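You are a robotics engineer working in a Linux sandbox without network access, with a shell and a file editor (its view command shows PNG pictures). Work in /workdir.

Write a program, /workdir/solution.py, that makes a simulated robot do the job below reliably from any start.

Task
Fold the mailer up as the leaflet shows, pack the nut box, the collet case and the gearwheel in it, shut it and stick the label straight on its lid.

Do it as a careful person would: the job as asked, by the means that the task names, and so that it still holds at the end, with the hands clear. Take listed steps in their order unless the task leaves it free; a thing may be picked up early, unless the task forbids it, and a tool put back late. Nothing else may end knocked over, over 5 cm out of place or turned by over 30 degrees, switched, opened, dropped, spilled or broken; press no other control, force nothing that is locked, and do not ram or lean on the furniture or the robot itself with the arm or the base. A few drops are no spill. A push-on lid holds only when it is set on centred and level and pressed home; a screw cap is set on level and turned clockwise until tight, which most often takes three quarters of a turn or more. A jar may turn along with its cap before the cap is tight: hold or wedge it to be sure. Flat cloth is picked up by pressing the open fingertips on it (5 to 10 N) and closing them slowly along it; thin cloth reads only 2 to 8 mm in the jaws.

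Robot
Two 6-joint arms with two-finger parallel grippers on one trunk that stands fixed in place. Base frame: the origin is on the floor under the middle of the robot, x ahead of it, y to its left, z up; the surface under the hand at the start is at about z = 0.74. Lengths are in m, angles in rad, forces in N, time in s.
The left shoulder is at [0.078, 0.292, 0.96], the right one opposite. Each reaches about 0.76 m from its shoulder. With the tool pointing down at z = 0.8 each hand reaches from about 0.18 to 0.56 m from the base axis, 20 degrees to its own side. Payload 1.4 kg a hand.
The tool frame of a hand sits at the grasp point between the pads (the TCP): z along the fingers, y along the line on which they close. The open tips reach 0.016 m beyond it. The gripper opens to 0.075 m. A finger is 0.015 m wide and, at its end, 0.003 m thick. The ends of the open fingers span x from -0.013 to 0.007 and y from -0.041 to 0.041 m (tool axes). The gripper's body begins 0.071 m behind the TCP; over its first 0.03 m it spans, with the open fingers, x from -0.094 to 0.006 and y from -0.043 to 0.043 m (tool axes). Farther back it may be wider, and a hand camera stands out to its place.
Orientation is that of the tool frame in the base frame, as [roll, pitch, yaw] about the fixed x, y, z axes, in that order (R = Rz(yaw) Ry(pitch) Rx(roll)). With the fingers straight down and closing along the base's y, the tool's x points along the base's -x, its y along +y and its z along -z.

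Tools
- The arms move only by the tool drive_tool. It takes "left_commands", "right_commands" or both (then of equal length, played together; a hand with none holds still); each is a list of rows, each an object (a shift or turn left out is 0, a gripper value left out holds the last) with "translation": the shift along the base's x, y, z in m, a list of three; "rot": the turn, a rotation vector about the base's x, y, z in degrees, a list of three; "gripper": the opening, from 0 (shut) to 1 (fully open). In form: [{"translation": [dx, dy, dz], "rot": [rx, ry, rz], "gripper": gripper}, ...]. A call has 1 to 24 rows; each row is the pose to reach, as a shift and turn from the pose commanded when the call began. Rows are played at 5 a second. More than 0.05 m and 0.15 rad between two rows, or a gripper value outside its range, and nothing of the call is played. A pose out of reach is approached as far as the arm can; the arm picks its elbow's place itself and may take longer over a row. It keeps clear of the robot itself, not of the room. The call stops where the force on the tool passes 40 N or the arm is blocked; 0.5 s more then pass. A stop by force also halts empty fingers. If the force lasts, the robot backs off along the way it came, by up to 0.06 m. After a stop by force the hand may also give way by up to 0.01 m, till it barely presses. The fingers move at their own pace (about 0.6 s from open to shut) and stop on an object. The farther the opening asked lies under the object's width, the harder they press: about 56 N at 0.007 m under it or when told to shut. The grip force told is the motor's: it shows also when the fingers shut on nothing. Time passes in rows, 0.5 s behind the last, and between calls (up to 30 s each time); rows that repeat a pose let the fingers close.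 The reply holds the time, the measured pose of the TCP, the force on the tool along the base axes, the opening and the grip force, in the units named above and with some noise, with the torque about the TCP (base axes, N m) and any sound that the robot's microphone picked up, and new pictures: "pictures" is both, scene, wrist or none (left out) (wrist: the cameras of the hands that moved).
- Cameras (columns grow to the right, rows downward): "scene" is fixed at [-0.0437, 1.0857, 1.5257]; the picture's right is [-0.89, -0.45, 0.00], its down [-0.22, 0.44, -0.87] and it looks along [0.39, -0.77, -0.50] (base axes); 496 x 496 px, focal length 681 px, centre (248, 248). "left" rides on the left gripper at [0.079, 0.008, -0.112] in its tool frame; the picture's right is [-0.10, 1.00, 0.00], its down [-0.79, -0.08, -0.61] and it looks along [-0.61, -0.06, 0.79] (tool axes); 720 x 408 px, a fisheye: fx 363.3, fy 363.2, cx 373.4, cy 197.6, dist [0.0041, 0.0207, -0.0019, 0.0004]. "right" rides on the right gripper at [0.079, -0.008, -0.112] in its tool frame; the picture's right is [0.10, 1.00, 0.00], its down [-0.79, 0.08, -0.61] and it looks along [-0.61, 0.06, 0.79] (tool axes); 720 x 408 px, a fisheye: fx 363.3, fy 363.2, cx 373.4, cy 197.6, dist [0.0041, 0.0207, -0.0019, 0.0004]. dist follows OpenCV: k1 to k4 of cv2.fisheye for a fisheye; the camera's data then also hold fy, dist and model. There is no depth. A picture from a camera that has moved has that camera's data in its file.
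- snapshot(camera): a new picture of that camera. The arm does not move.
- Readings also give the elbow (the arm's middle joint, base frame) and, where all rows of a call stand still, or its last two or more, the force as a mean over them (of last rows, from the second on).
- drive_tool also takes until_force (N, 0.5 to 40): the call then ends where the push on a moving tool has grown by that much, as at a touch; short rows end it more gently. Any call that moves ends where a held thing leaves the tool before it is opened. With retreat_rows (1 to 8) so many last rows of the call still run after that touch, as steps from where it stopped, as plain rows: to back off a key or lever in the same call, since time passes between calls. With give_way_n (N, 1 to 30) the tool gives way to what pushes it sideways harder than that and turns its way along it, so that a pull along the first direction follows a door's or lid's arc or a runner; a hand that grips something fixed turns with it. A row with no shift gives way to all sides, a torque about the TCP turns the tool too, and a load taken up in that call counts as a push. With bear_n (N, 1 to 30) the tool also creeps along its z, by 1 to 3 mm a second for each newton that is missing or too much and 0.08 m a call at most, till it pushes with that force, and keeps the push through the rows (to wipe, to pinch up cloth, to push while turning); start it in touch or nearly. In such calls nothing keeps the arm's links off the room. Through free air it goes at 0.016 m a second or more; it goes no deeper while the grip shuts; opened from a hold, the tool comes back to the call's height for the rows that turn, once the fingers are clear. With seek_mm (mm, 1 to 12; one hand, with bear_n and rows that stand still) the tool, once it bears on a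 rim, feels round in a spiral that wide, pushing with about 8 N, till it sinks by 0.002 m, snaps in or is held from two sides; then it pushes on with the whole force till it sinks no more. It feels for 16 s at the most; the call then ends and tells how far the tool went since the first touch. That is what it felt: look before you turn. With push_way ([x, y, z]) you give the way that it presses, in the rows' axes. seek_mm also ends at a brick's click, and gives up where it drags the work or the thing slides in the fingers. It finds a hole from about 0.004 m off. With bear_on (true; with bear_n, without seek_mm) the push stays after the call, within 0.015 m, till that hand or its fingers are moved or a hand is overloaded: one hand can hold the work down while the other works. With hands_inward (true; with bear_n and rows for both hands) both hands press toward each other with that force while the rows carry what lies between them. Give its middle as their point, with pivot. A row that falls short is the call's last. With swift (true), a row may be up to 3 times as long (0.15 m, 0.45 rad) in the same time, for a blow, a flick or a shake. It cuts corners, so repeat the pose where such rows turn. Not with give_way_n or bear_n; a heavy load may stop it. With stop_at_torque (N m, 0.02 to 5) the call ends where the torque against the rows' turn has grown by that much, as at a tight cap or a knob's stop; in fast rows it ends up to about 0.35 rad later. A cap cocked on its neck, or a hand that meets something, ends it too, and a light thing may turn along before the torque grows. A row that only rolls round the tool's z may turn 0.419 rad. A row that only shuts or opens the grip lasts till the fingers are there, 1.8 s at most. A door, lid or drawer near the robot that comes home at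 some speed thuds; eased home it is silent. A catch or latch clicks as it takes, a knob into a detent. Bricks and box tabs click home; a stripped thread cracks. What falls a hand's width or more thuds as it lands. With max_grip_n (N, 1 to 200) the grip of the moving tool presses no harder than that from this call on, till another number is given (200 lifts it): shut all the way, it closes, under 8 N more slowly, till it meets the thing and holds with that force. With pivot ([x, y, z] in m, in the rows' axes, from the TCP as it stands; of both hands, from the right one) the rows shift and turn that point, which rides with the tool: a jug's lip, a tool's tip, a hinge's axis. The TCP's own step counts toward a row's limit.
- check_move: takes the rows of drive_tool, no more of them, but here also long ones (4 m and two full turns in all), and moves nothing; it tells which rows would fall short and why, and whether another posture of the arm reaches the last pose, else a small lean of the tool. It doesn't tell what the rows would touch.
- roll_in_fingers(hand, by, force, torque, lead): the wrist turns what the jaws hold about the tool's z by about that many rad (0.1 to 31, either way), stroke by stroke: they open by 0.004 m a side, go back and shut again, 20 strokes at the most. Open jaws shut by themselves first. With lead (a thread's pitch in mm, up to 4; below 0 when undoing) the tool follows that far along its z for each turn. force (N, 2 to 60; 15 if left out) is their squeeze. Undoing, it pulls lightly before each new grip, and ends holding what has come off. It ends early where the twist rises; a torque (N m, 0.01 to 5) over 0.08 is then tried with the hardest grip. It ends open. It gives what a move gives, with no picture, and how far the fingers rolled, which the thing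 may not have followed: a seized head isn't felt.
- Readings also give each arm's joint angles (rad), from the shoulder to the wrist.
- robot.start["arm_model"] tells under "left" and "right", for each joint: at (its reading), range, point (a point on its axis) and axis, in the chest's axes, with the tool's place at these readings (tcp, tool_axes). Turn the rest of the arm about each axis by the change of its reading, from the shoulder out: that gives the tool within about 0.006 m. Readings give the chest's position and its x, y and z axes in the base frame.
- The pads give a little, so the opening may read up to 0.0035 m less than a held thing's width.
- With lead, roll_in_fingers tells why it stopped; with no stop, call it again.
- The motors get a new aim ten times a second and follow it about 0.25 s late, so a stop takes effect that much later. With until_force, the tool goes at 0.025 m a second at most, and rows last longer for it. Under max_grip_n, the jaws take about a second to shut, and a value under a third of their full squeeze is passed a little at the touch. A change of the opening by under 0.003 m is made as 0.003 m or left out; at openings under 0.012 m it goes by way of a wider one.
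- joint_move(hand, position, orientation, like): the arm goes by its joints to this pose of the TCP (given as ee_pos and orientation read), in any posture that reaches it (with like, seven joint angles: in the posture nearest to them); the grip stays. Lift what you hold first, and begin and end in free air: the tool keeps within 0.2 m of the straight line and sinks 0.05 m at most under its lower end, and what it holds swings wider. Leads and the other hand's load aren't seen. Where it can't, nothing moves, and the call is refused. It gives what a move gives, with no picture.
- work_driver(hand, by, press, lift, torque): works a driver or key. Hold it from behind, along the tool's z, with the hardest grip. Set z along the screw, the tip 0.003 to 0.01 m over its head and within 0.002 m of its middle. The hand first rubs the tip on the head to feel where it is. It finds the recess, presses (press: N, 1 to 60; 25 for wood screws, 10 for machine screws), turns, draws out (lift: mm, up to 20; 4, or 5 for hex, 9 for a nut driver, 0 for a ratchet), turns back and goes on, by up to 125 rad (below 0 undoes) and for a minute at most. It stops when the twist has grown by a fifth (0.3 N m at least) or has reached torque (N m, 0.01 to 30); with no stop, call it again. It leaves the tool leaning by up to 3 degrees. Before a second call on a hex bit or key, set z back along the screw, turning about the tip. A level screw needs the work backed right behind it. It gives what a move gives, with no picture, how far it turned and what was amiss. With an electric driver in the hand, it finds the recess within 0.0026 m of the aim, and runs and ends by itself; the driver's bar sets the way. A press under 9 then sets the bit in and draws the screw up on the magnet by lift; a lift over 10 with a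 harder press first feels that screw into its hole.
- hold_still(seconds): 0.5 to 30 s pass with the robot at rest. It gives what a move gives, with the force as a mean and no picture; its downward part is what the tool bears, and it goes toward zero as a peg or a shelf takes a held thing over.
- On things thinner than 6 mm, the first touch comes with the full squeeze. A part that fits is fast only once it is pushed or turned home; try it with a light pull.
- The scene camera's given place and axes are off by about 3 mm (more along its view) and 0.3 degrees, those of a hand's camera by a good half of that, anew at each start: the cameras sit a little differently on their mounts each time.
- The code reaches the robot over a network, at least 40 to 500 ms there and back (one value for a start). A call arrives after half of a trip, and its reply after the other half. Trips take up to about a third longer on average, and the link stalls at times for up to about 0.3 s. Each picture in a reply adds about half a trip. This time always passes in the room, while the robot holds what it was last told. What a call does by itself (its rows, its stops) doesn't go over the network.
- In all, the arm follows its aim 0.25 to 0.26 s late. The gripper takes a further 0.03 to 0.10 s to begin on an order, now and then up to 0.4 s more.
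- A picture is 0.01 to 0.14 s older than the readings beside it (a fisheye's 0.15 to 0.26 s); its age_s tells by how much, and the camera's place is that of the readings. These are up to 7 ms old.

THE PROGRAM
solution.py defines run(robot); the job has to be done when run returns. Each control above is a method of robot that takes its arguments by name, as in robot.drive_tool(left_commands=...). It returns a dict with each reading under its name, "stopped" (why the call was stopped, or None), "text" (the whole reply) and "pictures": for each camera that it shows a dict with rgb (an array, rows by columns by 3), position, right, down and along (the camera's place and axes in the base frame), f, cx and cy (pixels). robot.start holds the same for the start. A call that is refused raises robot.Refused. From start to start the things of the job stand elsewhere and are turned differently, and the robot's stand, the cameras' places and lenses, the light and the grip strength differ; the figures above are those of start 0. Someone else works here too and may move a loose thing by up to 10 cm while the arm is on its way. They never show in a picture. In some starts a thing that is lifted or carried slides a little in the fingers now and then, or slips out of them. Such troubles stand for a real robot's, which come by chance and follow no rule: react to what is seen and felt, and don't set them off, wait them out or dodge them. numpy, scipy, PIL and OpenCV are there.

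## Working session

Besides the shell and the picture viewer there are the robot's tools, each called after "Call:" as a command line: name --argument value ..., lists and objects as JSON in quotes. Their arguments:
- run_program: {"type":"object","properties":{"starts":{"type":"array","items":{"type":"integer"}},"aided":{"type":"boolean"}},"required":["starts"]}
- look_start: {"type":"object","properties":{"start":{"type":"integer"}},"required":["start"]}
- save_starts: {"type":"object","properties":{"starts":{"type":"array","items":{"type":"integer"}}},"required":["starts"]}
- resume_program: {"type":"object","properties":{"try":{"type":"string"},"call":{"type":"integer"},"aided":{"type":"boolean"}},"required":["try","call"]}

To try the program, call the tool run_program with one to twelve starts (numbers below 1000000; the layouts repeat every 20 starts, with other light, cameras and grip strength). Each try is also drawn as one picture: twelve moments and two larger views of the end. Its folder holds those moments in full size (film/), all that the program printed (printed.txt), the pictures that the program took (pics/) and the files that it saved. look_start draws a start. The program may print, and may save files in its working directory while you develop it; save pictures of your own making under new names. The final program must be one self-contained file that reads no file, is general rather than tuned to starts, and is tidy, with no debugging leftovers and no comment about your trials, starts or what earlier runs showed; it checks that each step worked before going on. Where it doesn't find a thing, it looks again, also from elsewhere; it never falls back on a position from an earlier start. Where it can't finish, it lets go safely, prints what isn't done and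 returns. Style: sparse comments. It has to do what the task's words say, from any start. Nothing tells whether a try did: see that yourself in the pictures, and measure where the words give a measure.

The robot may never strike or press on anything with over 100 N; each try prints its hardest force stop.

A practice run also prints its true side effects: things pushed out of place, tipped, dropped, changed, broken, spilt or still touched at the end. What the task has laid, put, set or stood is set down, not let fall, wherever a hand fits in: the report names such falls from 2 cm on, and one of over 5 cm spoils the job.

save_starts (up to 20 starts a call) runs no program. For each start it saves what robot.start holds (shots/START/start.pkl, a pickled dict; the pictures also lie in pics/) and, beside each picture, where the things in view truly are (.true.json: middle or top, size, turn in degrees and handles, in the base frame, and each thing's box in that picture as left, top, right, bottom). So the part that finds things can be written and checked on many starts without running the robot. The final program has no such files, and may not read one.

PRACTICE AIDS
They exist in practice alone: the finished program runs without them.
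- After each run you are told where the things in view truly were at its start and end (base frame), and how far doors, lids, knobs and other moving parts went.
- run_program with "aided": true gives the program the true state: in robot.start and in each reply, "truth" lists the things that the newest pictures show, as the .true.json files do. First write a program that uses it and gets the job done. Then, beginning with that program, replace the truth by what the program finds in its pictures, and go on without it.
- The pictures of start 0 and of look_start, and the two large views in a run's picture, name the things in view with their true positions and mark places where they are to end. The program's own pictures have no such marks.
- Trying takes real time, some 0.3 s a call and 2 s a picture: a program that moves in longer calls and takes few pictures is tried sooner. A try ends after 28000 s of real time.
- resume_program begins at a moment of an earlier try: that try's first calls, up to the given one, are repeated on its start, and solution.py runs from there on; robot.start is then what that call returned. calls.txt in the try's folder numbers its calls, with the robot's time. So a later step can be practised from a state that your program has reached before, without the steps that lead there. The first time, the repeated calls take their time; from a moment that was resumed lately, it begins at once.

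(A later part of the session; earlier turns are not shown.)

```bash
cd /workdir/sol; cat p4.py
```

```text
# ---------------------------------------------------------------- the job

SIZES = {'gearwheel': (39, 39), 'nut box': (56, 36), 'collet case': (60, 38)}
BERTHS = {'gearwheel': 0, 'collet case': -44, 'nut box': 44}
LID_TOP = 68
SLIDE_POINTS = [(x, 128, 0) for x in (-85, -68, 68, 85)] + [(x, 218, 0) for x in (-30, 30)]


def room_map():
    """Distance from the flat blank and from the patches where the left hand comes down beside it."""
    taken = PANEL_MAP >= 0
    taken[300 - 50:300 + 5, 300:300 + 245] = taken[300 - 105:300 + 105, 300:300 + 150] = True
    return cv2.distanceTransform(np.uint8(~taken), cv2.DIST_L2, 5)


ROOM = room_map()


def jaws(name, yaw):
    """The width of an item between the fingers, and the opening with which they come down."""
    width = SIZES[name][yaw % 180 == 0]
    return width, min(width + 24, 75)


def side_folds(name, outer, rolled):
    """A side's three hinges when its outer wall is raised and the inner one is rolled over by these angles."""
    top = np.interp(rolled, [0, 50, 120, 150, 180], [0, 4, 25, 50, 90])
    return {name + ' outer': outer, name + ' top': top, name + ' inner': rolled - top}


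class Job(Hands):
    def __init__(self, robot):
        super().__init__(robot)
        self.start, self.packed, self.label = robot.start, [], 'on the dispenser'
        self.width = 0

    def steps(self):
        """Each step as (what it is, test that it is done, action, most actions)."""
        at_least = lambda hinge, angle: lambda: self.folds[hinge] >= angle
        yield 'finding the things', self.knows_bench, self.survey, 3
        yield 'clearing the bench for the blank', lambda: not self.in_the_way(), self.clear_bench, 7
        yield 'raising the front wall', at_least('front', 70), self.raise_front, 7
        yield 'raising the back wall', at_least('back', 70), self.raise_back, 8
        for arm in (self.right, self.left):
            for wall in ('back', 'front'):
                ear = f'{arm.name} {wall} ear'
                yield f'folding the {ear} in', at_least(ear, 68), partial(self.fold_ear, arm, wall), 4
            yield (f'folding the {arm.name} side', lambda: arm.name + ' outer' in self.latched,
                   partial(self.fold_side, arm), 14)
        for name in BERTHS:
            yield f'packing the {name}', lambda: name in self.packed, partial(self.pack, name), 6
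        yield 'folding the flap', at_least('flap', 72), self.fold_flap, 4
        for arm in self.arms:
            yield f'folding the {arm.name} wing', at_least(arm.name + ' wing', 80), partial(self.fold_wing, arm), 4
        yield 'shutting the lid', at_least('lid', 85), self.shut_lid, 4
        yield 'sticking the label on', lambda: self.label == 'on the lid', self.stick_label, 4

    def achieve(self, done, action, most):
        for _ in range(most):
            if done():
                return True
            try:
                action()
            except Trouble:
                self.start_afresh()
        return done()

    def start_afresh(self):
        self.back_off()
        self.eye.unsettle(10, 5, 4)
        for arm in (self.right, self.left):
            try:
                self.stand_by(arm.other)
                if self.knows_bench():
                    self.look(arm, first=1)
            except Trouble:
                self.back_off()

    # Finding things and making room

    def knows_bench(self):
        return self.bench is not None and len(self.loose) + len(self.packed) == len(ITEMS)

    def note_things(self, view):
        for name in ITEMS:
            found = None if name in self.packed else find_thing(view, name, TABLE, partial(self.may_lie, name))
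            if found is not None:
                self.loose[name] = found
        if view.arm is self.right:
            found = find_thing(view, 'label', TABLE + LABEL_HEIGHT, lambda p: -400 < p[1] - self.frame[1, 3] < -80)
            if found is not None:
                self.bench = on_table(*found[:2, 3])

    def may_lie(self, name, point):
        """On the bench; the pale collets in their case are not the gearwheel."""
        case = self.loose.get('collet case') if name == 'gearwheel' else None
        return (150 < point[0] < 640 and -100 < point[1] - self.frame[1, 3] < 750
                and (case is None or math.dist(case[:2, 3], point[:2]) > 30))

    def survey(self):
        """Find the blank, the items and the label, and learn from the pictures how the arms truly stand."""
        for arm in (self.right, self.left):
            view = self.snap(arm)
            if arm.opening > 70:
                self.eye.check_mount(view)
            if self.see(view, flat=True):
                self.note_things(view)
        for arm in (self.right, self.left):
            self.stand_by(arm.other)
            for x, y, z, yaw, pitch in ((-60, 150, 220, -10, 10), (-30, 120, 150, 70, 15), (-70, 40, 110, 20, 15)):
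                centre = np.clip(self.frame[:2, 3], (340, -200), (440, 100))
                G = pose([*centre + (x, arm.side * y), TABLE + z], pitched(-arm.side * yaw, pitch))
                if self.tightness(arm, [G], 0, self.blocks()) <= 0:
                    self.travel(arm, G, hold=2)
                    view = self.snap(arm)
                    if self.see(view, flat=True):
                        self.note_things(view)
        self.stand_by(self.left)
        for y in (-200, -320, -100):
            if self.bench is None:
                self.travel(self.right, pose([320, self.frame[1, 3] + y, 1000], pitched(0, 25)), hold=2)
                self.note_things(self.snap(self.right))
        self.stand_by(self.right)
        for name in ITEMS:
            if name not in self.loose:
                self.find_item(name)

    def find_item(self, name):
        """Look where it was last seen, then all over the left half of the bench."""
        last = self.loose.pop(name, None)
        spots = [] if last is None else [(last[:3, 3], 220)]
        spots += [([x, self.frame[1, 3] + y, TABLE], 330) for x in (300, 420) for y in (280, 460, 130)]
        for point, distance in spots:
            view = self.look_at(self.left, point, distance)
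            if view is not None:
                self.note_things(view)
            if name in self.loose:
                return self.loose[name]
        raise Trouble(f'the {name} is not to be seen')

    def spot(self, stage):
        """Where the mailer has to stand, between the robot's body, the wall, the dispenser and the leaflet."""
        x, y = self.bench[:2, 3]
        ahead, aside = {'front': ((346, 370, 388, 438), (222, 222, 222, 222)),
                        'back': ((304, 304, 315, 360), (227, 227, 235, 235)),
                        'right': ((358, 372, 380, 380), (305, 265, 245, 235)),
                        'left': ((356, 370, 375, 380), (112, 150, 215, 235)),
                        'lid': ((376, 383, 383, 383), (165, 210, 220, 235))}[stage]
        depths = 460, 510, 560, 610
        return on_table(np.interp(x, depths, ahead), y + np.interp(x, depths, aside))

    def room_for(self, name, T):
        """How far an item at this pose stays from everywhere the blank is going to be."""
        stops = [self.frame] + [self.spot(stage) for stage in ('front', 'back', 'right', 'left')]
        frames = [between(a, b, u) for a, b in zip(stops, stops[1:]) for u in np.linspace(0, 1, 6)]
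        P = np.vstack([apply(inv(frame) @ T, SHAPES[name]) for frame in frames])
        return ROOM[tuple(np.clip(P[:, :2] + 300, 0, 599).astype(int).T)].min()

    def in_the_way(self):
        return sorted((name for name, T in self.loose.items() if self.room_for(name, T) < 12),
                      key=lambda name: -self.loose[name][1, 3])

    def clear_bench(self):
        name = self.in_the_way()[0]
        self.stand_by(self.right)
        self.find_item(name)
        self.park(name)

    def grasp_pose(self, T, yaw, pitch):
        R = pitched(heading(T) + yaw, pitch)
        return pose(T[:3, 3] + (7 + 9 * sin(abs(pitch))) * UP - R @ TIP, R)

    def can_grasp(self, name, T, yaw, pitch):
        G = self.grasp_pose(T, yaw, pitch)
        return self.tightness(self.left, [G, back(G, 0, 45)], jaws(name, yaw)[1], self.blocks(6, ('table', name))) <= 0

    def grasps(self, name, T, pitches, yaws=(0, 180)):
        """The turns and pitches with which the left hand can take an item at this pose."""
        yaws = sorted(range(0, 360, 20) if name == 'gearwheel' else yaws, key=lambda a: -cos(heading(T) + a + 55))
        return ((yaw, pitch) for pitch in pitches for yaw in yaws if self.can_grasp(name, T, yaw, pitch))

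    def pick(self, name, yaw, pitch):
        arm, T = self.left, self.loose[name]
        self.travel(arm, back(self.grasp_pose(T, yaw, pitch), 0, 45), jaws(name, yaw)[1], hold=2, max_grip_n=20)
        again = find_thing(self.snap(arm), name, TABLE, partial(self.may_lie, name))
        if again is not None:
            again = min(again, again @ pose(ZERO, rz(180)), key=lambda found: gap(found, T)[1])
            if max(gap(again, T)) > 15:
                raise Trouble(f'the {name} has been moved')
            T = again
        G = self.grasp_pose(T, yaw, pitch)
        self.go(arm, [back(G, 0, 25), G], hold=2, step=8)
        self.go(arm, opening=0, hold=6)
        self.width = jaws(name, yaw)[0]
        self.check_grip(name)
        self.go(arm, back(G, 0, 35), step=12)
        self.check_grip(name)

    def check_grip(self, name):
        if abs(self.left.opening - self.width + 1.5) > 5:
            raise Trouble(f'the {name} is not in the fingers')

    def park(self, name):
        """Put an item on the nearest free spot, turned so that it can be packed from there."""
        arm, T = self.left, self.loose[name]
        x, y = self.bench[:2, 3]
        spots = [on_table(a, b, -70) for a in np.arange(max(x + BENCH_EDGE + 50, 250), x - 75, 20)
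                 for b in np.arange(y + 440, y + 730, 20)]
        others = [other[:3, 3] for key, other in self.loose.items() if key != name]
        spots = [S for S in spots if cdist([S[:3, 3]], others or [ZERO]).min() > 80
                 and (self.latched or self.room_for(name, S) > 25)]
        spots.sort(key=lambda S: gap(S, T)[0])
        pitches = 15, 0, 30, -15
        yaw, pitch = next(chain(self.grasps(name, T, pitches), self.grasps(name, T, pitches, (90, 270)), [(None, 0)]))
        turn = 0 if yaw is None or name == 'gearwheel' else yaw % 180
        target = next((S for S in spots if self.can_grasp(name, S, 0, 35) and self.can_grasp(name, S, turn, pitch)), None)
        if target is None or yaw is None:
            raise Trouble(f'there is no room to move the {name} {yaw} {len(spots)}')
        self.pick(name, yaw, pitch)
        G = self.grasp_pose(target, turn, pitch)
        del self.loose[name]
        try:
            self.travel(arm, back(G, 0, 35), None, step=20)
            self.check_grip(name)
            self.go(arm, G, hold=2, step=8)
            self.go(arm, opening=arm.opening + 16, hold=3)
            self.go(arm, back(G, 0, 50))
        finally:
            self.loose[name] = on_table(*apply(arm.pose(), TIP)[:2], heading(target))
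        self.find_item(name)

    # Moving the mailer

    def bring_to(self, stage):
        spot = self.spot(stage)
        low, high = ((-4, -45, -12), (60, 45, 12)) if stage == 'front' else ((-8, -12, -5), (8, 12, 5))
        for slack in (1.3, 1, 1, 1.3, 2):
            off = inv(spot) @ self.frame
            off = np.array([off[0, 3], off[1, 3], heading(off)]) / slack
            if (low < off).all() and (off < high).all():
                return
            self.release()
            if self.folds['front'] < 55:
                arm = self.slide(spot @ pose([6, 0, 0]))
            else:
                arm = self.left if self.folds['right inner'] > 15 and not self.latched else self.right
                self.stand_by(arm.other)
                self.hold_front(arm, spot)
                self.release()
            self.look(arm)
        raise Trouble('the mailer cannot be brought to its place')

    def slide(self, spot):
        """Take the flat blank lightly between the fingertips of both hands and slide it."""
        def G(arm, frame, point, out=0, up=0):
            pitch = np.interp(apply(frame, point)[0], [280, 520], [0, 26])
            edge = Edge(self, arm, (point[0], 0), arm.side * 90, abs(point[1]), pitch)
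            return frame @ inv(self.frame) @ edge.at(0, 10, 56, 0, out, up + level[arm])

        def both(stations, squeeze, down, **options):
            line = stations[-1][0][:3, :3] @ (points[self.right] - points[self.left])
            self.body.move({arm: ([G(arm, frame, points[arm], *rest) for frame, *rest in stations],
                                  arm.side * squeeze * line / np.linalg.norm(line) - down * UP, None)
                            for arm in self.arms}, **options)

        for arm in self.arms:
            self.stand_by(arm)
        blocks, here, choices, level = self.blocks(8, ('table', 'mailer')), self.frame, [], dict.fromkeys(self.arms, 0)
        for share in (1, 0.7, 0.4):
            end = between(here, spot, share)
            rated = [[(max(self.tightness(arm, [G(arm, frame, point, 8) for frame in (here, end)], 56, blocks),
                           self.bench[0, 3] + BENCH_EDGE + 20 - apply(here, point)[0]), point)
                      for point in np.array(SLIDE_POINTS) * [1, arm.side, 1]] for arm in self.arms]
            choices += [(max(a, b, 0) + abs(p[0] - q[0]) / 30 + (p[1] - q[1]) / 100 - 10 * share, end, p, q)
                        for a, p in rated[0] for b, q in rated[1] if abs(p[0] - q[0]) < 0.35 * (p[1] - q[1])]
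        _, spot, *points = min(choices, key=lambda choice: choice[0])
        points = dict(zip(self.arms, points))
        for arm in self.arms:
            self.travel(arm, G(arm, here, points[arm], 9, 35), 56, hold=0, max_grip_n=40)
        both([(here, 8, 6)], 0, 0, hold=1)
        both([(here, 8)], 0, 4, hold=1, step=1)
        level = {arm: -np.clip(arm.lag()[2], -7, 7) for arm in self.arms}
        both([(here, 4), (here, 0)], 4.5, 3, hold=2, step=2)
        self.eye.expect_at(spot, 15, 6)
        both([(spot, 0)], 4.5, 2.5, hold=3, step=5, turn=1.5)
        both([(spot, 0)], 0, 0, hold=2)
        both([(spot, 8, 4), (spot, 12, 40)], 0, 0, step=10)
        self.frame = spot
        self.stand_by(self.left)
        return self.right

    def hold_front(self, arm, spot):
        """Pinch the front wall from the side, carry the mailer to this spot and hold it down there."""
        def G(z):
            wall = pose([-51.5, 0, 0], ry(min(self.folds['front'], 90) - 90))
            return self.frame @ wall @ inv(self.frame) @ self.tip_at(arm, 0, arm.side * 45, z, -arm.side * 90, 48)

        if self.holds_at(arm, G(50)):
            return
        self.release()
        self.travel(arm, back(G(85), 20), 40, hold=0, max_grip_n=22)
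        self.go(arm, [back(G(70), 10), G(50)], hold=2, step=15)
< truncated lines 305-426 >
...rt, standing = self.folds[ear], self.folds[wall]
        self.eye.expect(ear, 80, 28)
        self.eye.expect(wall, max(standing, 80), 6)

        def path(angle, gap=0):
            if wall == 'front':
                R = leaning(arm.side, np.interp(angle, [0, 60], [115, 92]), 87, 45)
            else:
                R = leaning(arm.side, *(np.interp(angle, [-8, 20, 50, 90, 120, 143], values) for values in (
                    [45, 28, 2, -35, -42, -60], [90, 80, 70, 55, 56, 50], [38, 50, 52, 52, 53, 48])))
            x = 51.5 + np.interp(angle, [45, 130], [13, 21 + 4 * end])
            folds = {ear: angle, wall: np.interp(angle, [0, 35], [standing, 90])}
            return self.touch(arm, ear, end * x, arm.side * 119, R, folds, gap)

        G = path(start, 10)[0]
        self.travel(arm, back(G, 40, 15), hold=0, max_grip_n=20)
        self.go(arm, G, hold=1, step=15)
        angles = [start] + [a for a in (10, 20, 30, 45, 60, 75, 90, 105, 120, 130, 143) if a > start + 3]
        self.go(arm, [path(a)[0] for a in angles], [path(a)[1] * (0.7 + a / 150) for a in angles], step=8, hold=1)
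        self.body.wait(7)
        self.go(arm, [path(a)[0] for a in (120, 100, 80, 68)] + [path(64, 4)[0]], [ZERO], step=20)
        self.go(arm, back(arm.goal, 50, 30))
        self.look(arm, ear, wall)

    def stand_wall(self, arm, wall):
        """Nudge a wall upright; the friction in its crease keeps it there."""
        end, start = 1 if wall == 'back' else -1, self.folds[wall]
        R = leaning(arm.side, 5, 90, 30) if wall == 'back' else leaning(arm.side, 100, 87, 40)
        spot = (arm.name + ' wing', 148, arm.side * 88) if wall == 'back' else (wall, -83.5, arm.side * 70)
        G = lambda angle, gap=0: self.touch(arm, *spot, R, {wall: angle}, gap)[0]
        beside = self.shifted(G(start, 12), 0, arm.side * 50, 10)
        self.travel(arm, beside, hold=0)
        self.go(arm, G(start, 12), hold=1)
        self.go(arm, [G(start), G(94)], (-1.5 * end, 0, 0), hold=3, step=6)
        self.go(arm, [G(start, 12), beside], [ZERO])
        self.eye.expect(wall, 84, 4)

    def fold_side(self, arm):
        """One action toward a latched side: crease the inner wall, then the outer one, then roll it over."""
        self.hold_for(arm)
        name, s = arm.name, arm.side
        outer, inner = self.folds[name + ' outer'], self.folds[name + ' inner'] + self.folds[name + ' top']
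        if inner < 8:
            self.eye.expect(name + ' inner', 20, 12)
            self.pry(arm, (-33, s * 153.5), s * 90, 64.6, 12, 50)
        elif inner < 70 and outer < 8:
            self.eye.expect(name + ' inner', 88, 28)
            self.eye.expect(name + ' top', 5, 2)
            self.swing(arm, (-25, s * 155.1), 63, inner + 1, 170, lambda a: np.interp(a, [90, 150], [25, 10]), 1.2, 18, 6)
        elif outer < 8:
            self.eye.expect(name + ' outer', 20, 12)
            self.swing(arm, (-28, s * 83.2), 72.5, 1, 52, lambda a: 18, 2.5, 22, 2)
        elif outer < 36:
            self.eye.expect(name + ' outer', 50, 14)
            self.swing(arm, (-28, s * 83.2), 72.5, outer + 1, 92, lambda a: 25, 2.5, 24, 6)
        else:
            for wall in ('back', 'front'):
                if self.folds[wall] < 83:
                    self.stand_wall(arm, wall)
            self.eye.expect(name + ' outer', 55, 14)
            self.eye.expect(name + ' inner', 92, 10)
            self.eye.expect(name + ' top', 15, 12)
            self.roll_over(arm, outer, inner)
            self.latch(arm)
        self.look(arm, name + ' outer', name + ' inner')

    def roll_over(self, arm, outer, rolled):
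        """Straddle the side with the open fingers, stand it up and roll the inner wall down."""
        name, s = arm.name, arm.side

        def station(outer, rolled, roll=None, opening=None):
            T = unfold(pose(), side_folds(name, outer, rolled))
            inside, outside = apply(T[name + ' inner'], [8, s * 197, 0]), apply(T[name + ' outer'], [8, s * 131, 0])
            _, y, z = inside - [*outside[:2], min(outside[2], inside[2])]
            roll, opening = roll or math.degrees(math.atan2(z, abs(y))), opening or math.hypot(y, z)
            return self.place(arm, inside + 3 * abs(cos(outer + rolled)) * UP, rx(-s * roll) @ pitched(0, 33),
                              [-3, -s * opening / 2, 16]), opening

        G = station(outer, rolled, 37, 72)[0]
        self.travel(arm, back(G, 45, 20), 72, hold=0, max_grip_n=20)
        self.go(arm, back(G, 12), hold=1)
        for stations, force in (([(outer, rolled, 37, 72), (outer + 5, rolled + 2)], (0, 0, -0.5)),
                                ([(70, rolled), (90, rolled)], (0, -s * 1.2, -0.5)),
                                ([(90, 130)], (0, -s * 0.7, -1)), ([(90, 150)], (0, 0, -0.5))):
            poses, openings = zip(*(station(*values) for values in stations))
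            self.go(arm, [arm.goal, *poses], force, [arm.opening, *openings], hold=2, step=5, turn=5)
        if np.linalg.norm(self.lag(arm)) > 16:
            raise Trouble('the inner wall does not go down')

    def latch(self, arm):
        """Press the ridge with the gripper's rail and squeeze the wall till its tab clicks home."""
        s, clicks = arm.side, self.body.clicks
        G = lambda z, y=82: self.place(arm, [-24, s * y, z], pitched(0, 41), RAIL)
        self.go(arm, self.place(arm, [4, s * 76, 40], pitched(0, 38), [4, 0, 16]), ZERO, 30, hold=1, max_grip_n=4)
        self.go(arm, G(79, 80), hold=1, step=6)
        self.go(arm, opening=21, hold=3)
        self.go(arm, G(71), -4 * UP, step=1, hold=1)
        self.go(arm, G(70), (3, 0, -18), hold=4)
        self.go(arm, opening=10, hold=6)
        for force in (27, 30, 32, 34, 34):
            for action in (lambda: self.go(arm, G(70), (force / 5, 0, -force), hold=4), lambda: self.body.wait(2),
                           lambda: self.go(arm, opening=20, hold=4), lambda: self.body.wait(2),
                           lambda: self.go(arm, opening=10, hold=6)):
                if self.body.clicks == clicks:
                    action()
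        if self.body.clicks > clicks:
            self.latched += [f'{arm.name} {part}' for part in ('outer', 'top', 'inner')]
            for hinge in ('front', 'back', arm.name + ' front ear', arm.name + ' back ear'):
                self.eye.expect(hinge, 89, 1.5)
        self.go(arm, G(76), ZERO, hold=3)
        self.go(arm, opening=30, hold=3)
        self.go(arm, [G(100), back(G(110), 40)])

    # Packing, shutting and labelling

    def pack(self, name):
        arm, y = self.left, BERTHS[name]
        self.release()
        self.bring_to('lid')
        self.stand_by(self.right)
        grasp = next(self.grasps(name, self.find_item(name), [35]), None)
        if grasp is None:
            return self.park(name)
        self.pick(name, *grasp)
        G = lambda x, z: self.tip_at(arm, x, y, z, 0, 35, 12 * np.sign(y))
        self.travel(arm, self.tip_at(arm, -25, 150, 125, 0, 35), None, hold=0, step=25)
        self.go(arm, [G(-20, 110), G(-10, 85)], step=25)
        self.check_grip(name)
        self.go(arm, [G(-1, 60), G(-1, 16)], hold=2, step=12)
        self.check_grip(name)
        if np.linalg.norm(self.lag(arm)) > 14:
            raise Trouble(f'the {name} does not go down')
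        self.go(arm, opening=arm.opening + 9, hold=3)
        self.packed.append(name)
        del self.loose[name]
        self.go(arm, [G(-1, 60), G(-10, 85), G(-20, 110)], step=25)
        self.look(arm)

    def fold_flap(self):
        self.bring_to('lid')
        arm, wing = self.right, self.tip_at(self.left, 50, 98, 122, -90, 50)
        if not self.holds_at(self.left, wing):
            self.release()
            self.travel(self.left, back(wing, 60), 50, hold=0, max_grip_n=22)
            self.go(self.left, wing, hold=2, step=15)
            self.pinch(self.left, 22)
            self.go(self.left, wing, -5 * UP, hold=3)
            self.take_hold(self.left, (50, 98))

        def path(angle, gap=0):
            yaw = np.interp(angle, [0, 90], [5, 25])
            R = leaning(arm.side, yaw, yaw, np.interp(angle, [0, 60, 110, 150], [30, 26, 36, 52]))
            return self.touch(arm, 'flap', np.interp(angle, [0, 40, 90], [251.5, 257.5, 261.5]), 0, R,
                              {'flap': angle, 'lid': 1}, gap)

        start = self.folds['flap']
        self.expect(flap=(85, 28), lid=(2, 5), left_wing=(0, 5))
        self.fold_in(arm, path, start, 155, 1.8, 5, (0, 0, 40), (-80, -30, 0))
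        self.release()
        self.look(arm, 'flap', 'lid', first=1)

    def fold_wing(self, arm):
        wing, s = arm.name + ' wing', arm.side
        self.release()
        self.stand_by(arm)
        self.hold_front(arm.other, self.spot('lid'))
        self.look(arm, 'lid', wing)

        def path(angle, gap=0):
            toward = np.interp(angle, [0, 60, 100, 145], [88, 82, 65, 45])
            R = leaning(s, toward - np.interp(angle, [0, 80], [30, 75]), toward, np.interp(angle, [0, 70, 130], [48, 60, 66]))
            folds = {wing: angle, 'lid': np.interp(angle, [0, 20, 90, 130], [self.folds['lid'], 4, 3, -2])}
            return self.touch(arm, wing, np.interp(angle, [0, 60], [158.5, 147.5]), s * 109.5, R, folds, gap)

        start = self.folds[wing]
        self.eye.expect(wing, 92, 30)
        self.expect(lid=(1, 4))
        self.fold_in(arm, path, start, 166, 2.2, 6, (0, s * 60, 30), (-30, s * 60, 30))
        self.look(arm, wing)

    def shut_lid(self):
        """One hand draws the lid down by its ridge while the other guides the flap behind the front wall."""
        self.release()
        self.bring_to('lid')
        arm, guide = self.left, self.right
        self.stand_by(guide)
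        start, flap = self.folds['lid'], self.folds['flap']

        def ridge(lid, up=0):
            yaw = np.interp(lid, [10, 40], [35, 56])
            point = apply(unfold(pose(), {'back': 89, 'lid': lid})['lid'], [217, 18, 0]) + up * UP
            return self.place(arm, point, leaning(1, yaw, yaw, np.interp(lid, [0, 30, 50, 70], [66, 64, 62, 60])), [4, 0, -6])

        def nose(lid, angle, gap=0):
            R = leaning(-1, 62, 62, np.interp(lid + angle, [125, 165], [54, 60]))
            return self.touch(guide, 'flap', np.interp(lid, [50, 64], [261.5, 249.5]), -24, R, {'lid': lid, 'flap': angle}, gap)

        self.expect(lid=(80, 25), flap=(92, 6))
        self.travel(arm, ridge(start, 35), hold=0, max_grip_n=20)
        self.go(arm, ridge(start, 15), hold=1)
        angles = [start] + [a for a in (3, 6, 10, 15, 20, 25, 30, 35, 40, 46) if a > start]
        self.go(arm, [ridge(a) for a in angles], [(3.1 - a / 55) * np.array([-sin(18), 0, -cos(18)]) for a in angles],
                step=4, hold=1)
        self.folds['lid'] = 46
        G = nose(46, flap, 10)[0]
        self.travel(guide, self.shifted(G, -30, -50, 20), hold=0, max_grip_n=20)
        self.go(guide, G, hold=1)
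        stations = (46, flap), (46, 100), (46, 110), (46, 118), (50, 117), (54, 115), (58, 113), (62, 112), (66, 111)
        poses, ways = zip(*(nose(*station) for station in stations))
        self.body.move({arm: self.plan(arm, [ridge(lid) for lid, _ in stations], [(-1, 0, -1.8)]),
                        guide: self.plan(guide, list(poses), 1.3 * np.array(ways))}, step=3, hold=1)
        self.go(guide, self.shifted(guide.goal, -40, -50, 20), [ZERO])
        self.go(arm, [ridge(72), ridge(78)], -2.5 * UP, step=4, hold=1)
        self.go(arm, ridge(78, 15), [ZERO], hold=1)
        self.go(arm, self.tip_at(arm, -35, 0, 110, -28, 30))
        self.press_lid(arm, -35, 0, 10, 4, -28)
        self.look(guide, 'lid', first=1)

    def press_lid(self, arm, x, y, force, seconds, yaw, stay=False):
        G = lambda z: self.tip_at(arm, x, y, LID_TOP + z, yaw, 30)
        self.go(arm, G(28))
        self.go(arm, G(0), -3 * UP, step=3, hold=1)
        if self.lag(arm)[2] < -9:
            raise Trouble('the lid does not go down')
        self.go(arm, G(0), -force * UP, hold=3)
        self.body.wait(seconds)
        if not stay:
            self.go(arm, G(35), [ZERO])

    def find_label(self, arm, point, height):
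        """The label's pose near this point, with its length pointing away from the robot."""
        for nth in range(3):
            view = self.look_at(arm, [*point[:2], height], 230, nth)
            found = view and find_thing(view, 'label', height, lambda p: math.dist(p[:2], point[:2]) < 120)
            if found is not None:
                return pose(found[:3, 3], rz((heading(found) + 90) % 180 - 90))
        return None

    def stick_label(self):
        self.release()
        arm, helper = self.right, self.left
        self.stand_by(helper)
        label = self.find_label(arm, self.bench[:3, 3], TABLE + LABEL_HEIGHT)
        if label is None:
            raise Trouble('the label is not to be seen')
        R = rz(65) @ ry(-72) @ rz(-90) @ DOWN
        grip = pose([-29, -19, 0] - R @ TIP, R)
        arm.contact = TIP
        self.travel(arm, back(label @ grip, 45), 30, max_grip_n=20)
        self.go(arm, label @ grip, hold=2, step=10)
        self.go(arm, opening=0, hold=5)
        self.go(arm, [label @ pose(shift) @ grip for shift in ((-5, 0, 12), (-12, 0, 30), (-50, 0, 50))], step=4)
        self.label = 'in the hand'
        self.look(helper, 'lid', first=1)
        R = rz(62) @ ry(-74) @ rz(-90) @ DOWN
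        G = lambda z, x=0, y=0: self.place(arm, [x - 29, y - 19, LID_TOP + z], R)
        self.travel(arm, G(70, 20, -60), None, hold=0, step=20)
        self.go(arm, G(55, 4, 2), hold=2, step=20)
        self.snap(helper)
        self.go(arm, [G(35, 4, 2), G(20, 1.3, 0.7), G(8), G(4)], hold=1, step=3)
        self.snap(helper)
        self.travel(helper, self.tip_at(helper, 25, 10, LID_TOP + 45, -60, 30), hold=0)
        self.press_lid(helper, 25, 10, 7, 0.5, -60)
        self.press_lid(helper, -5, 12, 7, 0.5, -60, stay=True)
        self.go(arm, opening=12, hold=3)
        self.go(arm, [G(10), G(10, -5, -40)], step=2)
        self.go(arm, G(60, -10, -80))
        self.go(helper, back(helper.goal, 0, 35), [ZERO])
        self.stand_by(arm)
        for x, y in ((-32, -20), (-34, 14), (0, -15), (30, -18)):
            self.press_lid(helper, x, y, 7, 0.5, -45)
        self.look(helper, 'lid')
        label = self.find_label(helper, self.frame[:3, 3], TABLE + LID_TOP)
        if label is not None:
            self.label = 'on the lid'

    def finish(self):
        self.back_off()
        for arm in self.arms:
            self.stand_by(arm)


def run(robot):
    job = Job(robot)
    try:
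        for what, done, action, most in job.steps():
            if not job.achieve(done, action, most):
                print(f'Not done: {what}, and all that follows.')
                break
        else:
            print('The mailer is folded, packed, shut and labelled.')
        job.finish()
    except (Trouble, robot.Refused) as trouble:
        print('Stopped:', trouble)
```

```bash
cd /workdir/sol; sed -n 286,432p p4.py; cat wrap.py rp.py mk
```

```text
        self.eye.expect_at(spot, 15, 6)
        both([(spot, 0)], 4.5, 2.5, hold=3, step=5, turn=1.5)
        both([(spot, 0)], 0, 0, hold=2)
        both([(spot, 8, 4), (spot, 12, 40)], 0, 0, step=10)
        self.frame = spot
        self.stand_by(self.left)
        return self.right

    def hold_front(self, arm, spot):
        """Pinch the front wall from the side, carry the mailer to this spot and hold it down there."""
        def G(z):
            wall = pose([-51.5, 0, 0], ry(min(self.folds['front'], 90) - 90))
            return self.frame @ wall @ inv(self.frame) @ self.tip_at(arm, 0, arm.side * 45, z, -arm.side * 90, 48)

        if self.holds_at(arm, G(50)):
            return
        self.release()
        self.travel(arm, back(G(85), 20), 40, hold=0, max_grip_n=22)
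        self.go(arm, [back(G(70), 10), G(50)], hold=2, step=15)
        self.pinch(arm, 22)
        self.frame = spot
        self.eye.expect_at(spot, 8, 4)
        self.go(arm, G(52), hold=3, step=10, turn=3)
        self.go(arm, G(50), -(8 if len(self.latched) == 6 else 1) * UP, hold=3)
        self.take_hold(arm, (-51.5, arm.side * 45))

    # Front and back wall

    def raise_front(self):
        self.bring_to('front')
        self.press(self.left, 25, 70, -90, 38)
        arm, start = self.right, self.folds['front']
        if start < 8:
            self.expect(front=(16, 10))
            self.pry(arm, (-51.5, 42), 180, 65, 8, 45)
        else:
            self.expect(front=(78, 28), left_front_ear=(-8, 8), right_front_ear=(-8, 8))
            edge, depth = Edge(self, arm, (-51.5, -48), 180, 65, 26), np.clip(65 * sin(start) - 3, 2, 22)
            G = lambda angle, out=0, up=1: edge.at(angle, 8, 60, depth, out, up)
            self.travel(arm, G(start, 14, depth + 20), 60, hold=0, max_grip_n=40)
            self.go(arm, G(start, 14), hold=1, step=8)
            self.go(arm, G(start), edge.force(0, 3 + 2 * cos(start)), hold=2)
            angles = np.linspace(start, 78, int((78 - start) / 5) + 2)[1:]
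            self.go(arm, [G(a) for a in angles], [edge.force(a / 2, 3 * cos(a) + 2.5, 1) for a in angles], hold=1)
            face = lambda angle, up=0: edge.at(angle, 8, 60, up=up, inset=15)
            self.overfold(arm, lambda a: (face(a), edge.way(a + 90)), [90, 110, 120, 132, 140, 147])
            self.go(arm, [face(a) for a in (110, 85, 68)], [ZERO], hold=2)
            self.go(arm, face(68, 70))
        self.look(arm, 'front', first=1)

    def raise_back(self):
        self.bring_to('back')
        if self.folds['back'] >= 28:
            self.push_back()
        elif self.folds['right wing'] >= 7:
            self.lift_back()
        else:
            self.stand_by(self.right)
            self.press(self.left, 150, 18, -70, 32)
            self.expect(right_wing=(14, 10))
            self.pry(self.right, (178, -72.5), -90, 55.5, 14, 40)
        self.look(self.right, 'back', 'lid', 'right wing')

    def lift_back(self):
        """Use the right wing as a handle to lift the lid and the back wall."""
        arm, start = self.right, min(self.folds['right wing'], 45)
        self.press(self.left, 150, 18, -70, 32)
        self.expect(right_wing=(10, 18))
        edge, depth = Edge(self, arm, (178, -72.5), -90, 55.5, 14), min(55.5 * sin(start) + 1.5, 25)
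        self.travel(arm, edge.at(start, 12, 54, depth, 12, 35), 54, hold=0, max_grip_n=7)
        self.go(arm, edge.at(start, 12, 54, depth, 10, 5), hold=1)
        self.go(arm, edge.at(start, 12, 54, depth, 10), -3 * UP, hold=1, step=1.5)
        self.go(arm, edge.at(start, 12, 54, depth), edge.force(0, 5) - 2 * UP, hold=2)
        angles = np.linspace(start, 55, 9)[1:]
        self.go(arm, [edge.at(a, np.interp(a, [20, 55], [12, 35]), 54, np.interp(a, [30, 55], [depth, 20])) for a in angles],
                [edge.force(a / 2, np.interp(a, [10, 40], [5, 2]), 0.7) for a in angles], hold=1)
        openings = [54, 41, 28, 17, 6]
        self.go(arm, [edge.at(55, 35, opening, 20, up=1) for opening in openings], [ZERO], openings)
        self.pinch(arm, 7)
        self.press(self.left, -3, 45, -90, 35, 18)
        self.expect(back=(38, 16), lid=(0, 4), right_back_ear=(0, 4), left_back_ear=(0, 4))

        def G(wall, wing, skew):
            along = np.array([-sin(skew), cos(skew), 0])
            T = unfold(pose(), {'back': wall, 'right wing': wing})['right wing']
            return self.place(arm, apply(T, [177, -116, 1.5]), T[:3, :3] @ np.c_[np.cross(UP, along), UP, along], [-3, 0, 8])

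        angles = [2, 5, 8, 12, 16, 20, *range(25, 66, 5), *range(68, 89, 4)]
        self.go(arm, [G(a, np.interp(a, [0, 55, 88], [55, 42, 8]), np.interp(a, [0, 88], [-14, 44])) for a in angles],
                [(1 + a / 100) * np.array([-sin(a), 0, cos(a)]) for a in angles], hold=1)
        self.go(arm, G(88, -3, 44), hold=2, max_grip_n=20)
        self.body.wait(5)
        self.go(arm, [G(80, -3, 44), G(72, 0, 44), G(66, 3, 42)], [ZERO], hold=1)
        self.go(arm, opening=60, hold=2)
        self.go(arm, back(arm.goal, 50))

    def push_back(self):
        """Hook the flap's edge, draw the lid over and stroke down it to the back wall."""
        arm = self.right
        self.press(self.left, 0, 188, -90, 38, 20)
        x, _, z = apply(unfold(pose(), self.folds)['flap'], [273.5, 0, 1.5]) - [51.5, 0, 1.5]
        start, reach = math.degrees(math.atan2(z, x)), math.hypot(x, z)
        self.expect(back=(80, 16), lid=(4, 6), flap=(2, 5), right_back_ear=(0, 5), left_back_ear=(0, 5))
        way = lambda a: np.array([cos(a), 0, sin(a)])

        def G(radius, angle, yaw=0, pitch=0, depth=0):
            return self.place(arm, [51.5, 5, 1.5] + radius * way(angle), pitched(yaw, pitch), [4, 0, 16 - depth])

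        self.travel(arm, G(reach + 23, start + 5, 20, 30), hold=0, max_grip_n=20)
        self.go(arm, G(reach + 18, start, 20, np.interp(start, [40, 75], [34, 22]), 28), hold=1)
        angles = np.linspace(start, 100, 9)
        self.go(arm, [G(reach - (a - start) / 20, a, 20 - (a - start) / 4, np.interp(a, [40, 75, 100], [32, 20, 4]), 28)
                      for a in angles], [0.9 * way(a + 90) - np.interp(a, [50, 80], [1, 0]) * way(a) for a in angles], hold=1)
        stroke = (192, 110), (150, 108), (105, 112), (97, 125), (75, 122), (57, 120)
        self.go(arm, [G(*station) for station in stroke], [1.8 * way(210)], step=12, hold=1)
        self.overfold(arm, lambda a: (G(55, a), way(a + 90)), [125, 130, 136, 142])
        self.go(arm, [G(58, 115), G(65, 95), G(90, 80), G(130, 70, 0, 5), G(190, 66, 0, 15), G(250, 68, 10, 25)],
                [ZERO], step=20)

    # Ears and sides

    def hold_for(self, arm):
        """The other hand holds the mailer down while this one works on its side."""
        self.bring_to(arm.name)
        if arm is self.right:
            return self.press(self.left, -8, 55, -90, 38, 20)
        G = lambda z: self.place(self.right, [-24, -80, z], pitched(0, 41), RAIL)
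        if not self.holds_at(self.right, G(68)):
            self.release()
            self.travel(self.right, back(G(110), 40), 30, hold=0, max_grip_n=22)
            self.go(self.right, [G(100), G(74)], hold=1, step=15)
            self.go(self.right, G(69), -4 * UP, step=1)
            self.pinch(self.right, 22)
            self.right.torque = self.frame[:3, :3] @ [-700, 0, 0]
            self.go(self.right, G(68), (2, 0, -20), hold=5)
            self.take_hold(self.right, (-10, -80))

    def fold_ear(self, arm, wall):
        self.hold_for(arm)
        ear, end = f'{arm.name} {wall} ear', 1 if wall == 'back' else -1
        start, standing = self.folds[ear], self.folds[wall]
        self.eye.expect(ear, 80, 28)
        self.eye.expect(wall, max(standing, 80), 6)

        def path(angle, gap=0):
            if wall == 'front':
                R = leaning(arm.side, np.interp(angle, [0, 60], [115, 92]), 87, 45)


# ================================================================ dev wrapper
import pickle, sys, traceback, time
NAMES={'front wall':'front','back wall':'back','lid':'lid','tuck flap':'flap'}
for _w in('left','right'): NAMES.update({f'{_w} {a}':f'{_w} {b}' for a,b in(('front ear',)*2,('back ear',)*2,('outer wall','outer'),('wall top','top'),('inner wall','inner'),('lid wing','wing'))})
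class Done(BaseException): pass
LOG=dict(calls=[],sees=[],acts=[],finds=[]); D=dict(n=0,t=0,truth=None,job=None,folds={})
ARMKEYS='q reading opening grip command goal force torque contact cast in_step'.split()
def dump_job(job):
    import copy
    d={k:v for k,v in vars(job).items() if k not in('body','left','right','arms','eye','holder','start')}
    return copy.deepcopy(dict(job=d,holder=job.holder and job.holder.name,state=job.eye.state,doubt=job.eye.doubt,clicks=job.body.clicks,arms=[{k:getattr(a,k) for k in ARMKEYS} for a in job.arms]))
def load_job(job,s):
    import copy; s=copy.deepcopy(s)
    vars(job).update(s['job']); job.holder=s['holder'] and getattr(job,s['holder']); job.eye.state[:]=s['state']; job.eye.doubt=s['doubt']; job.body.clicks=s['clicks']
    for a,d in zip(job.arms,s['arms']): vars(a).update(d)
def stack():
    names=[]; f=sys._getframe(2)
    while f and f.f_code.co_name not in('achieve','run'):
        if f.f_code.co_name not in('go','move','play','<lambda>','both','_call','_see','act','_find','<genexpr>'): names.append(f'{f.f_code.co_name}:{f.f_lineno}')
        f=f.f_back
    return names[::-1]
def tfolds(truth): return {NAMES[t['name'][7:]]:t['now'] for t in truth or [] if t['name'][7:] in NAMES and 'now' in t}
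def tframe(truth,name='mailer'):
    m=[t for t in truth or [] if t['name']==name]
    return on_table(1e3*m[0]['centre'][0],1e3*m[0]['centre'][1],m[0]['yaw']+90*(name=='mailer')) if m else None
_real_call,_real_see,_real_find=Body.call,Hands.see,find_thing
def _call(body,tool,**k):
    if tool=='hold_still' and SCENE and k['seconds']>=2 and 'latch' not in ''.join(stack()): _call(body,'snapshot',camera='scene')
    if tool=='drive_tool' and any(w in ''.join(stack()[-2:]) for w in FILM): k['pictures']='scene'
    r=_real_call(body,tool,**k); D['n']+=1; D['t']=r.get('clock',D['t']); D['truth']=r.get('truth') if r.get('pictures') else None; job=D['job']
    LOG['calls'].append(dict(n=D['n'],t=D['t'],tool=tool,where=stack(),stopped=r.get('stopped'),heard=re.findall('heard.*',r['text']),truth=D['truth'],pic=bool(r.get('pictures')),frame=job.frame,moved=[h[0] for h in('left','right') if h+'_commands' in k],
        arms={a.name[0]:dict(goal=a.goal,pose=a.pose(),contact=a.contact,force=a.force,felt=r.get(a.name+'_wrist_force'),opening=a.opening,grip=a.grip,q=a.q) for a in body.arms}))
    if D['t']>TMAX: raise Done
    return r
def _see(job,view,flat=False):
    before=dump_job(job); t=time.process_time(); ok=_real_see(job,view,flat); tf=tfolds(D['truth']); fixed=[]; folds=dict(job.folds)
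    for h,v in tf.items():
        if FIX and abs(job.folds[h]-v)>FIX: job.eye.expect(h,v,2); fixed.append(h)
    job.folds=job.eye.folds
    LOG['sees'].append(dict(n=D['n'],t=D['t'],arm=view.arm.name,flat=flat,before=before,ok=ok,fit=getattr(job.eye,'fit',0),frame=job.frame,folds=folds,doubt=np.sqrt(np.diag(job.eye.doubt)),truth=D['truth'],tf=tf,TF=tframe(D['truth']),fixed=fixed,where=stack(),cpu=time.process_time()-t,state=job.eye.state.copy()))
    return ok
def _find(view,name,h,where):
    T=_real_find(view,name,h,where); LOG['finds'].append(dict(n=D['n'],arm=view.arm.name,name=name,h=h,T=T,true=tframe(D['truth'],name),where=stack(),job=dump_job(D['job']) if T is None or name=='label' else None)); return T
Body.call,Hands.see,find_thing=_call,_see,_find
def save(): pickle.dump(LOG,open('log.pkl','wb'))
def run(robot):
    start=CP['start'] if CP else {k:v for k,v in robot.start.items() if k not in('pictures','truth')}
    class R:
        def __getattr__(s,k): return start if k=='start' else getattr(robot,k)
    LOG['start']=start; job=D['job']=Job(R()); end='finished'
    if CP: load_job(job,CP['cp']); D['n']=CP['n']
    try:
        for i,(what,done,action,most) in enumerate(job.steps()):
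            if CP and i<CP['step']: continue
            if i>LAST: end='last'; break
            def act():
                e=dict(step=i,what=what,n=D['n'],t=D['t'],cp=dump_job(job),trouble=None); LOG['acts'].append(e); save()
                try: action()
                except (Trouble,robot.Refused) as x:
                    e['trouble']=str(x)[:150]+' @'+'.'.join(f'{f.name}:{f.lineno}' for f in traceback.extract_tb(x.__traceback__)[1:] if f.name not in('go','move','play'))+f' n{D["n"]}'
                    if SCENE: job.body.call('snapshot',camera='scene')
                    raise
            if not job.achieve(done,act,most): end='NOT DONE '+what; break
        else: job.finish()
    except Done: end='time at '+what
    except Exception: end=traceback.format_exc()[-500:]
    LOG['end']=end; LOG['last']=dump_job(job); save()
    print(f'{end} t{D["t"]:.0f} troubles {sum(bool(a["trouble"]) for a in LOG["acts"])}')
# rp.py RUNGLOB [a|s|c N0 N1|f]: actions / sees / calls / finds
import sys,pickle,glob,os
exec(open('/workdir/sol/p1.py').read()); np.set_printoptions(suppress=True,precision=1,linewidth=200)
def sh(h): return h.replace('left ','L').replace('right ','R').replace('front ear','fe').replace('back ear','be').replace('outer','o').replace('inner','i').replace('wing','w').replace('top','t')
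def logs(pat):
    for f in sorted(glob.glob(f'/workdir/runs/{pat}*/log.pkl'),key=lambda f:(f.split('/')[-2].split('_')[0],int(f.split('start')[-1].split('/')[0].split('_')[0])%20)): yield f.split('/')[-2],pickle.load(open(f,'rb'))
def v(x): return '('+','.join('%.0f'%a for a in x)+')'
def seeline(e):
    d='' if e['TF'] is None else v([*(e['frame']-e['TF'])[:2,3],heading(e['frame'])-heading(e['TF'])])
    return f"n{e['n']}{e['arm'][0]}{'' if e['ok'] else ' FAIL'} {e['fit']:.2f} {d} "+' '.join(f"{sh(h)} {e['folds'][h]:.0f}/{t:.0f}" for h,t in e['tf'].items() if abs(e['folds'][h]-t)>5)
def changes(L):
    cur={}; out=[]
    for i,a in enumerate(L['acts']):
        n1=L['acts'][i+1]['n'] if i+1<len(L['acts']) else 1e9; old=dict(cur); peak={}
        for c in L['calls']:
            if a['n']<c['n']<=n1 and c['truth']:
                for t in c['truth']:
                    k=NAMES.get(t['name'][7:])
                    if k and 'now' in t: cur[k]=t['now']; peak[k]=max(peak.get(k,-9),t['now'])
        out.append((a,n1,' '.join(f"{sh(k)}{x:.0f}"+(f"^{peak[k]:.0f}" if peak.get(k,-99)>x+8 else '') for k,x in cur.items() if abs(x-old.get(k,0))>4 or peak.get(k,-99)>max(x,old.get(k,0))+8)))
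    return out
NAMES={'front wall':'front','back wall':'back','lid':'lid','tuck flap':'flap'}
for _w in('left','right'): NAMES.update({f'{_w} {a}':f'{_w} {b}' for a,b in(('front ear',)*2,('back ear',)*2,('outer wall','outer'),('wall top','top'),('inner wall','inner'),('lid wing','wing'))})
if __name__=='__main__':
  mode=(sys.argv[2:] or ['a'])[0]; n0,n1=map(int,sys.argv[3:5]) if sys.argv[3:] else (0,99999)
  for name,L in logs(sys.argv[1]):
    print('==',name,L.get('end','')[-300:],'t%.0f'%L['calls'][-1]['t'])
    if mode=='a':
        print(' | '.join(f"{a['step']}@{a['n']} {ch}"+(f" !!{a['trouble']}" if a['trouble'] else '') for a,_,ch in changes(L) if n0<=a['step']<=n1))
    if mode in'sS':
        o=[seeline(e) for e in L['sees'] if n0<=e['n']<=n1 and (mode=='S' or not e['ok'] or any(abs(e['folds'][h]-t)>7 for h,t in e['tf'].items()))]; print(len(L['sees']),'; '.join(o))
    if mode=='f':
        print('; '.join(f"n{e['n']} {e['name'][:3]} "+('none' if e['T'] is None else 'untrue'+v(e['T'][:2,3]) if e['true'] is None else v([*(e['T']-e['true'])[:2,3],(heading(e['T'])-heading(e['true'])+90)%180-90][:2 if e['name'][0]=='g' else 3])) for e in L['finds'] if n0<=e['n']<=n1 and (e['T'] is not None or e['true'] is not None)))
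    if mode=='c':
        for c in L['calls']:
            if n0<=c['n']<=n1:
                o=f"{c['n']} {c['t']:.0f} {'.'.join(c['where'][-2:])} {c['tool'][:4] if c['tool']!='drive_tool' else ''}"; R=c['frame'][:3,:3]
                for h in c['moved']:
                    a=c['arms'][h]; g=apply(a['goal'],a['contact']); o+=f" {h}{v(apply(inv(c['frame']),g))} lag{v((g-apply(a['pose'],a['contact']))@R)} f{v(a['force']@R)} o{a['opening']:.0f}"
                tf={NAMES[t['name'][7:]]:t['now'] for t in c['truth'] or [] if t['name'][7:] in NAMES and 'now' in t}
                m=[t for t in c['truth'] or [] if t['name']=='mailer']
                if m: o+=' M'+v([1e3*m[0]['centre'][0]-c['frame'][0,3],1e3*m[0]['centre'][1]-c['frame'][1,3],m[0]['yaw']+90-heading(c['frame']),m[0].get('tilt',0)])
                print(o,' '.join(f'{sh(k)}{x:.0f}' for k,x in tf.items() if abs(x)>3 and abs(x-90)>2.5),c['stopped'] or '',*c['heard'])
#!/usr/bin/env python3
# mk [final] | mk KEY=VALUE ... [cp=RUN:N]
import sys,pickle,base64,glob,py_compile
src=''.join(open(f'/workdir/sol/p{i}.py').read() for i in(1,2,3,4)); O=dict(TMAX='4000',LAST='99',FIX='12',SCENE='1',FILM='()',CP='None'); extra=''
if sys.argv[1:]!=['final']:
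    for a in sys.argv[1:]:
        k,v=a.split('=',1)
        if k=='cp':
            r,n=v.split(':'); L=pickle.load(open(glob.glob(f'/workdir/runs/{r}/log.pkl')[0],'rb')); e=[e for e in L['acts'] if e['n']<=int(n)][-1]
            O['CP']='pickle.loads(__import__("base64").b64decode(%r))'%base64.b64encode(pickle.dumps(dict(start=L['start'],cp=e['cp'],n=e['n'],step=e['step']))); print('resume at call',e['n'],e['what'])
        elif k=='x': extra=open(v).read()
        else: O[k]=v
    src+=open('/workdir/sol/wrap.py').read()+''.join(f'{k}={v}\n' for k,v in O.items())+extra
open('/workdir/solution.py','w').write(src); py_compile.compile('/workdir/solution.py',doraise=True)
```

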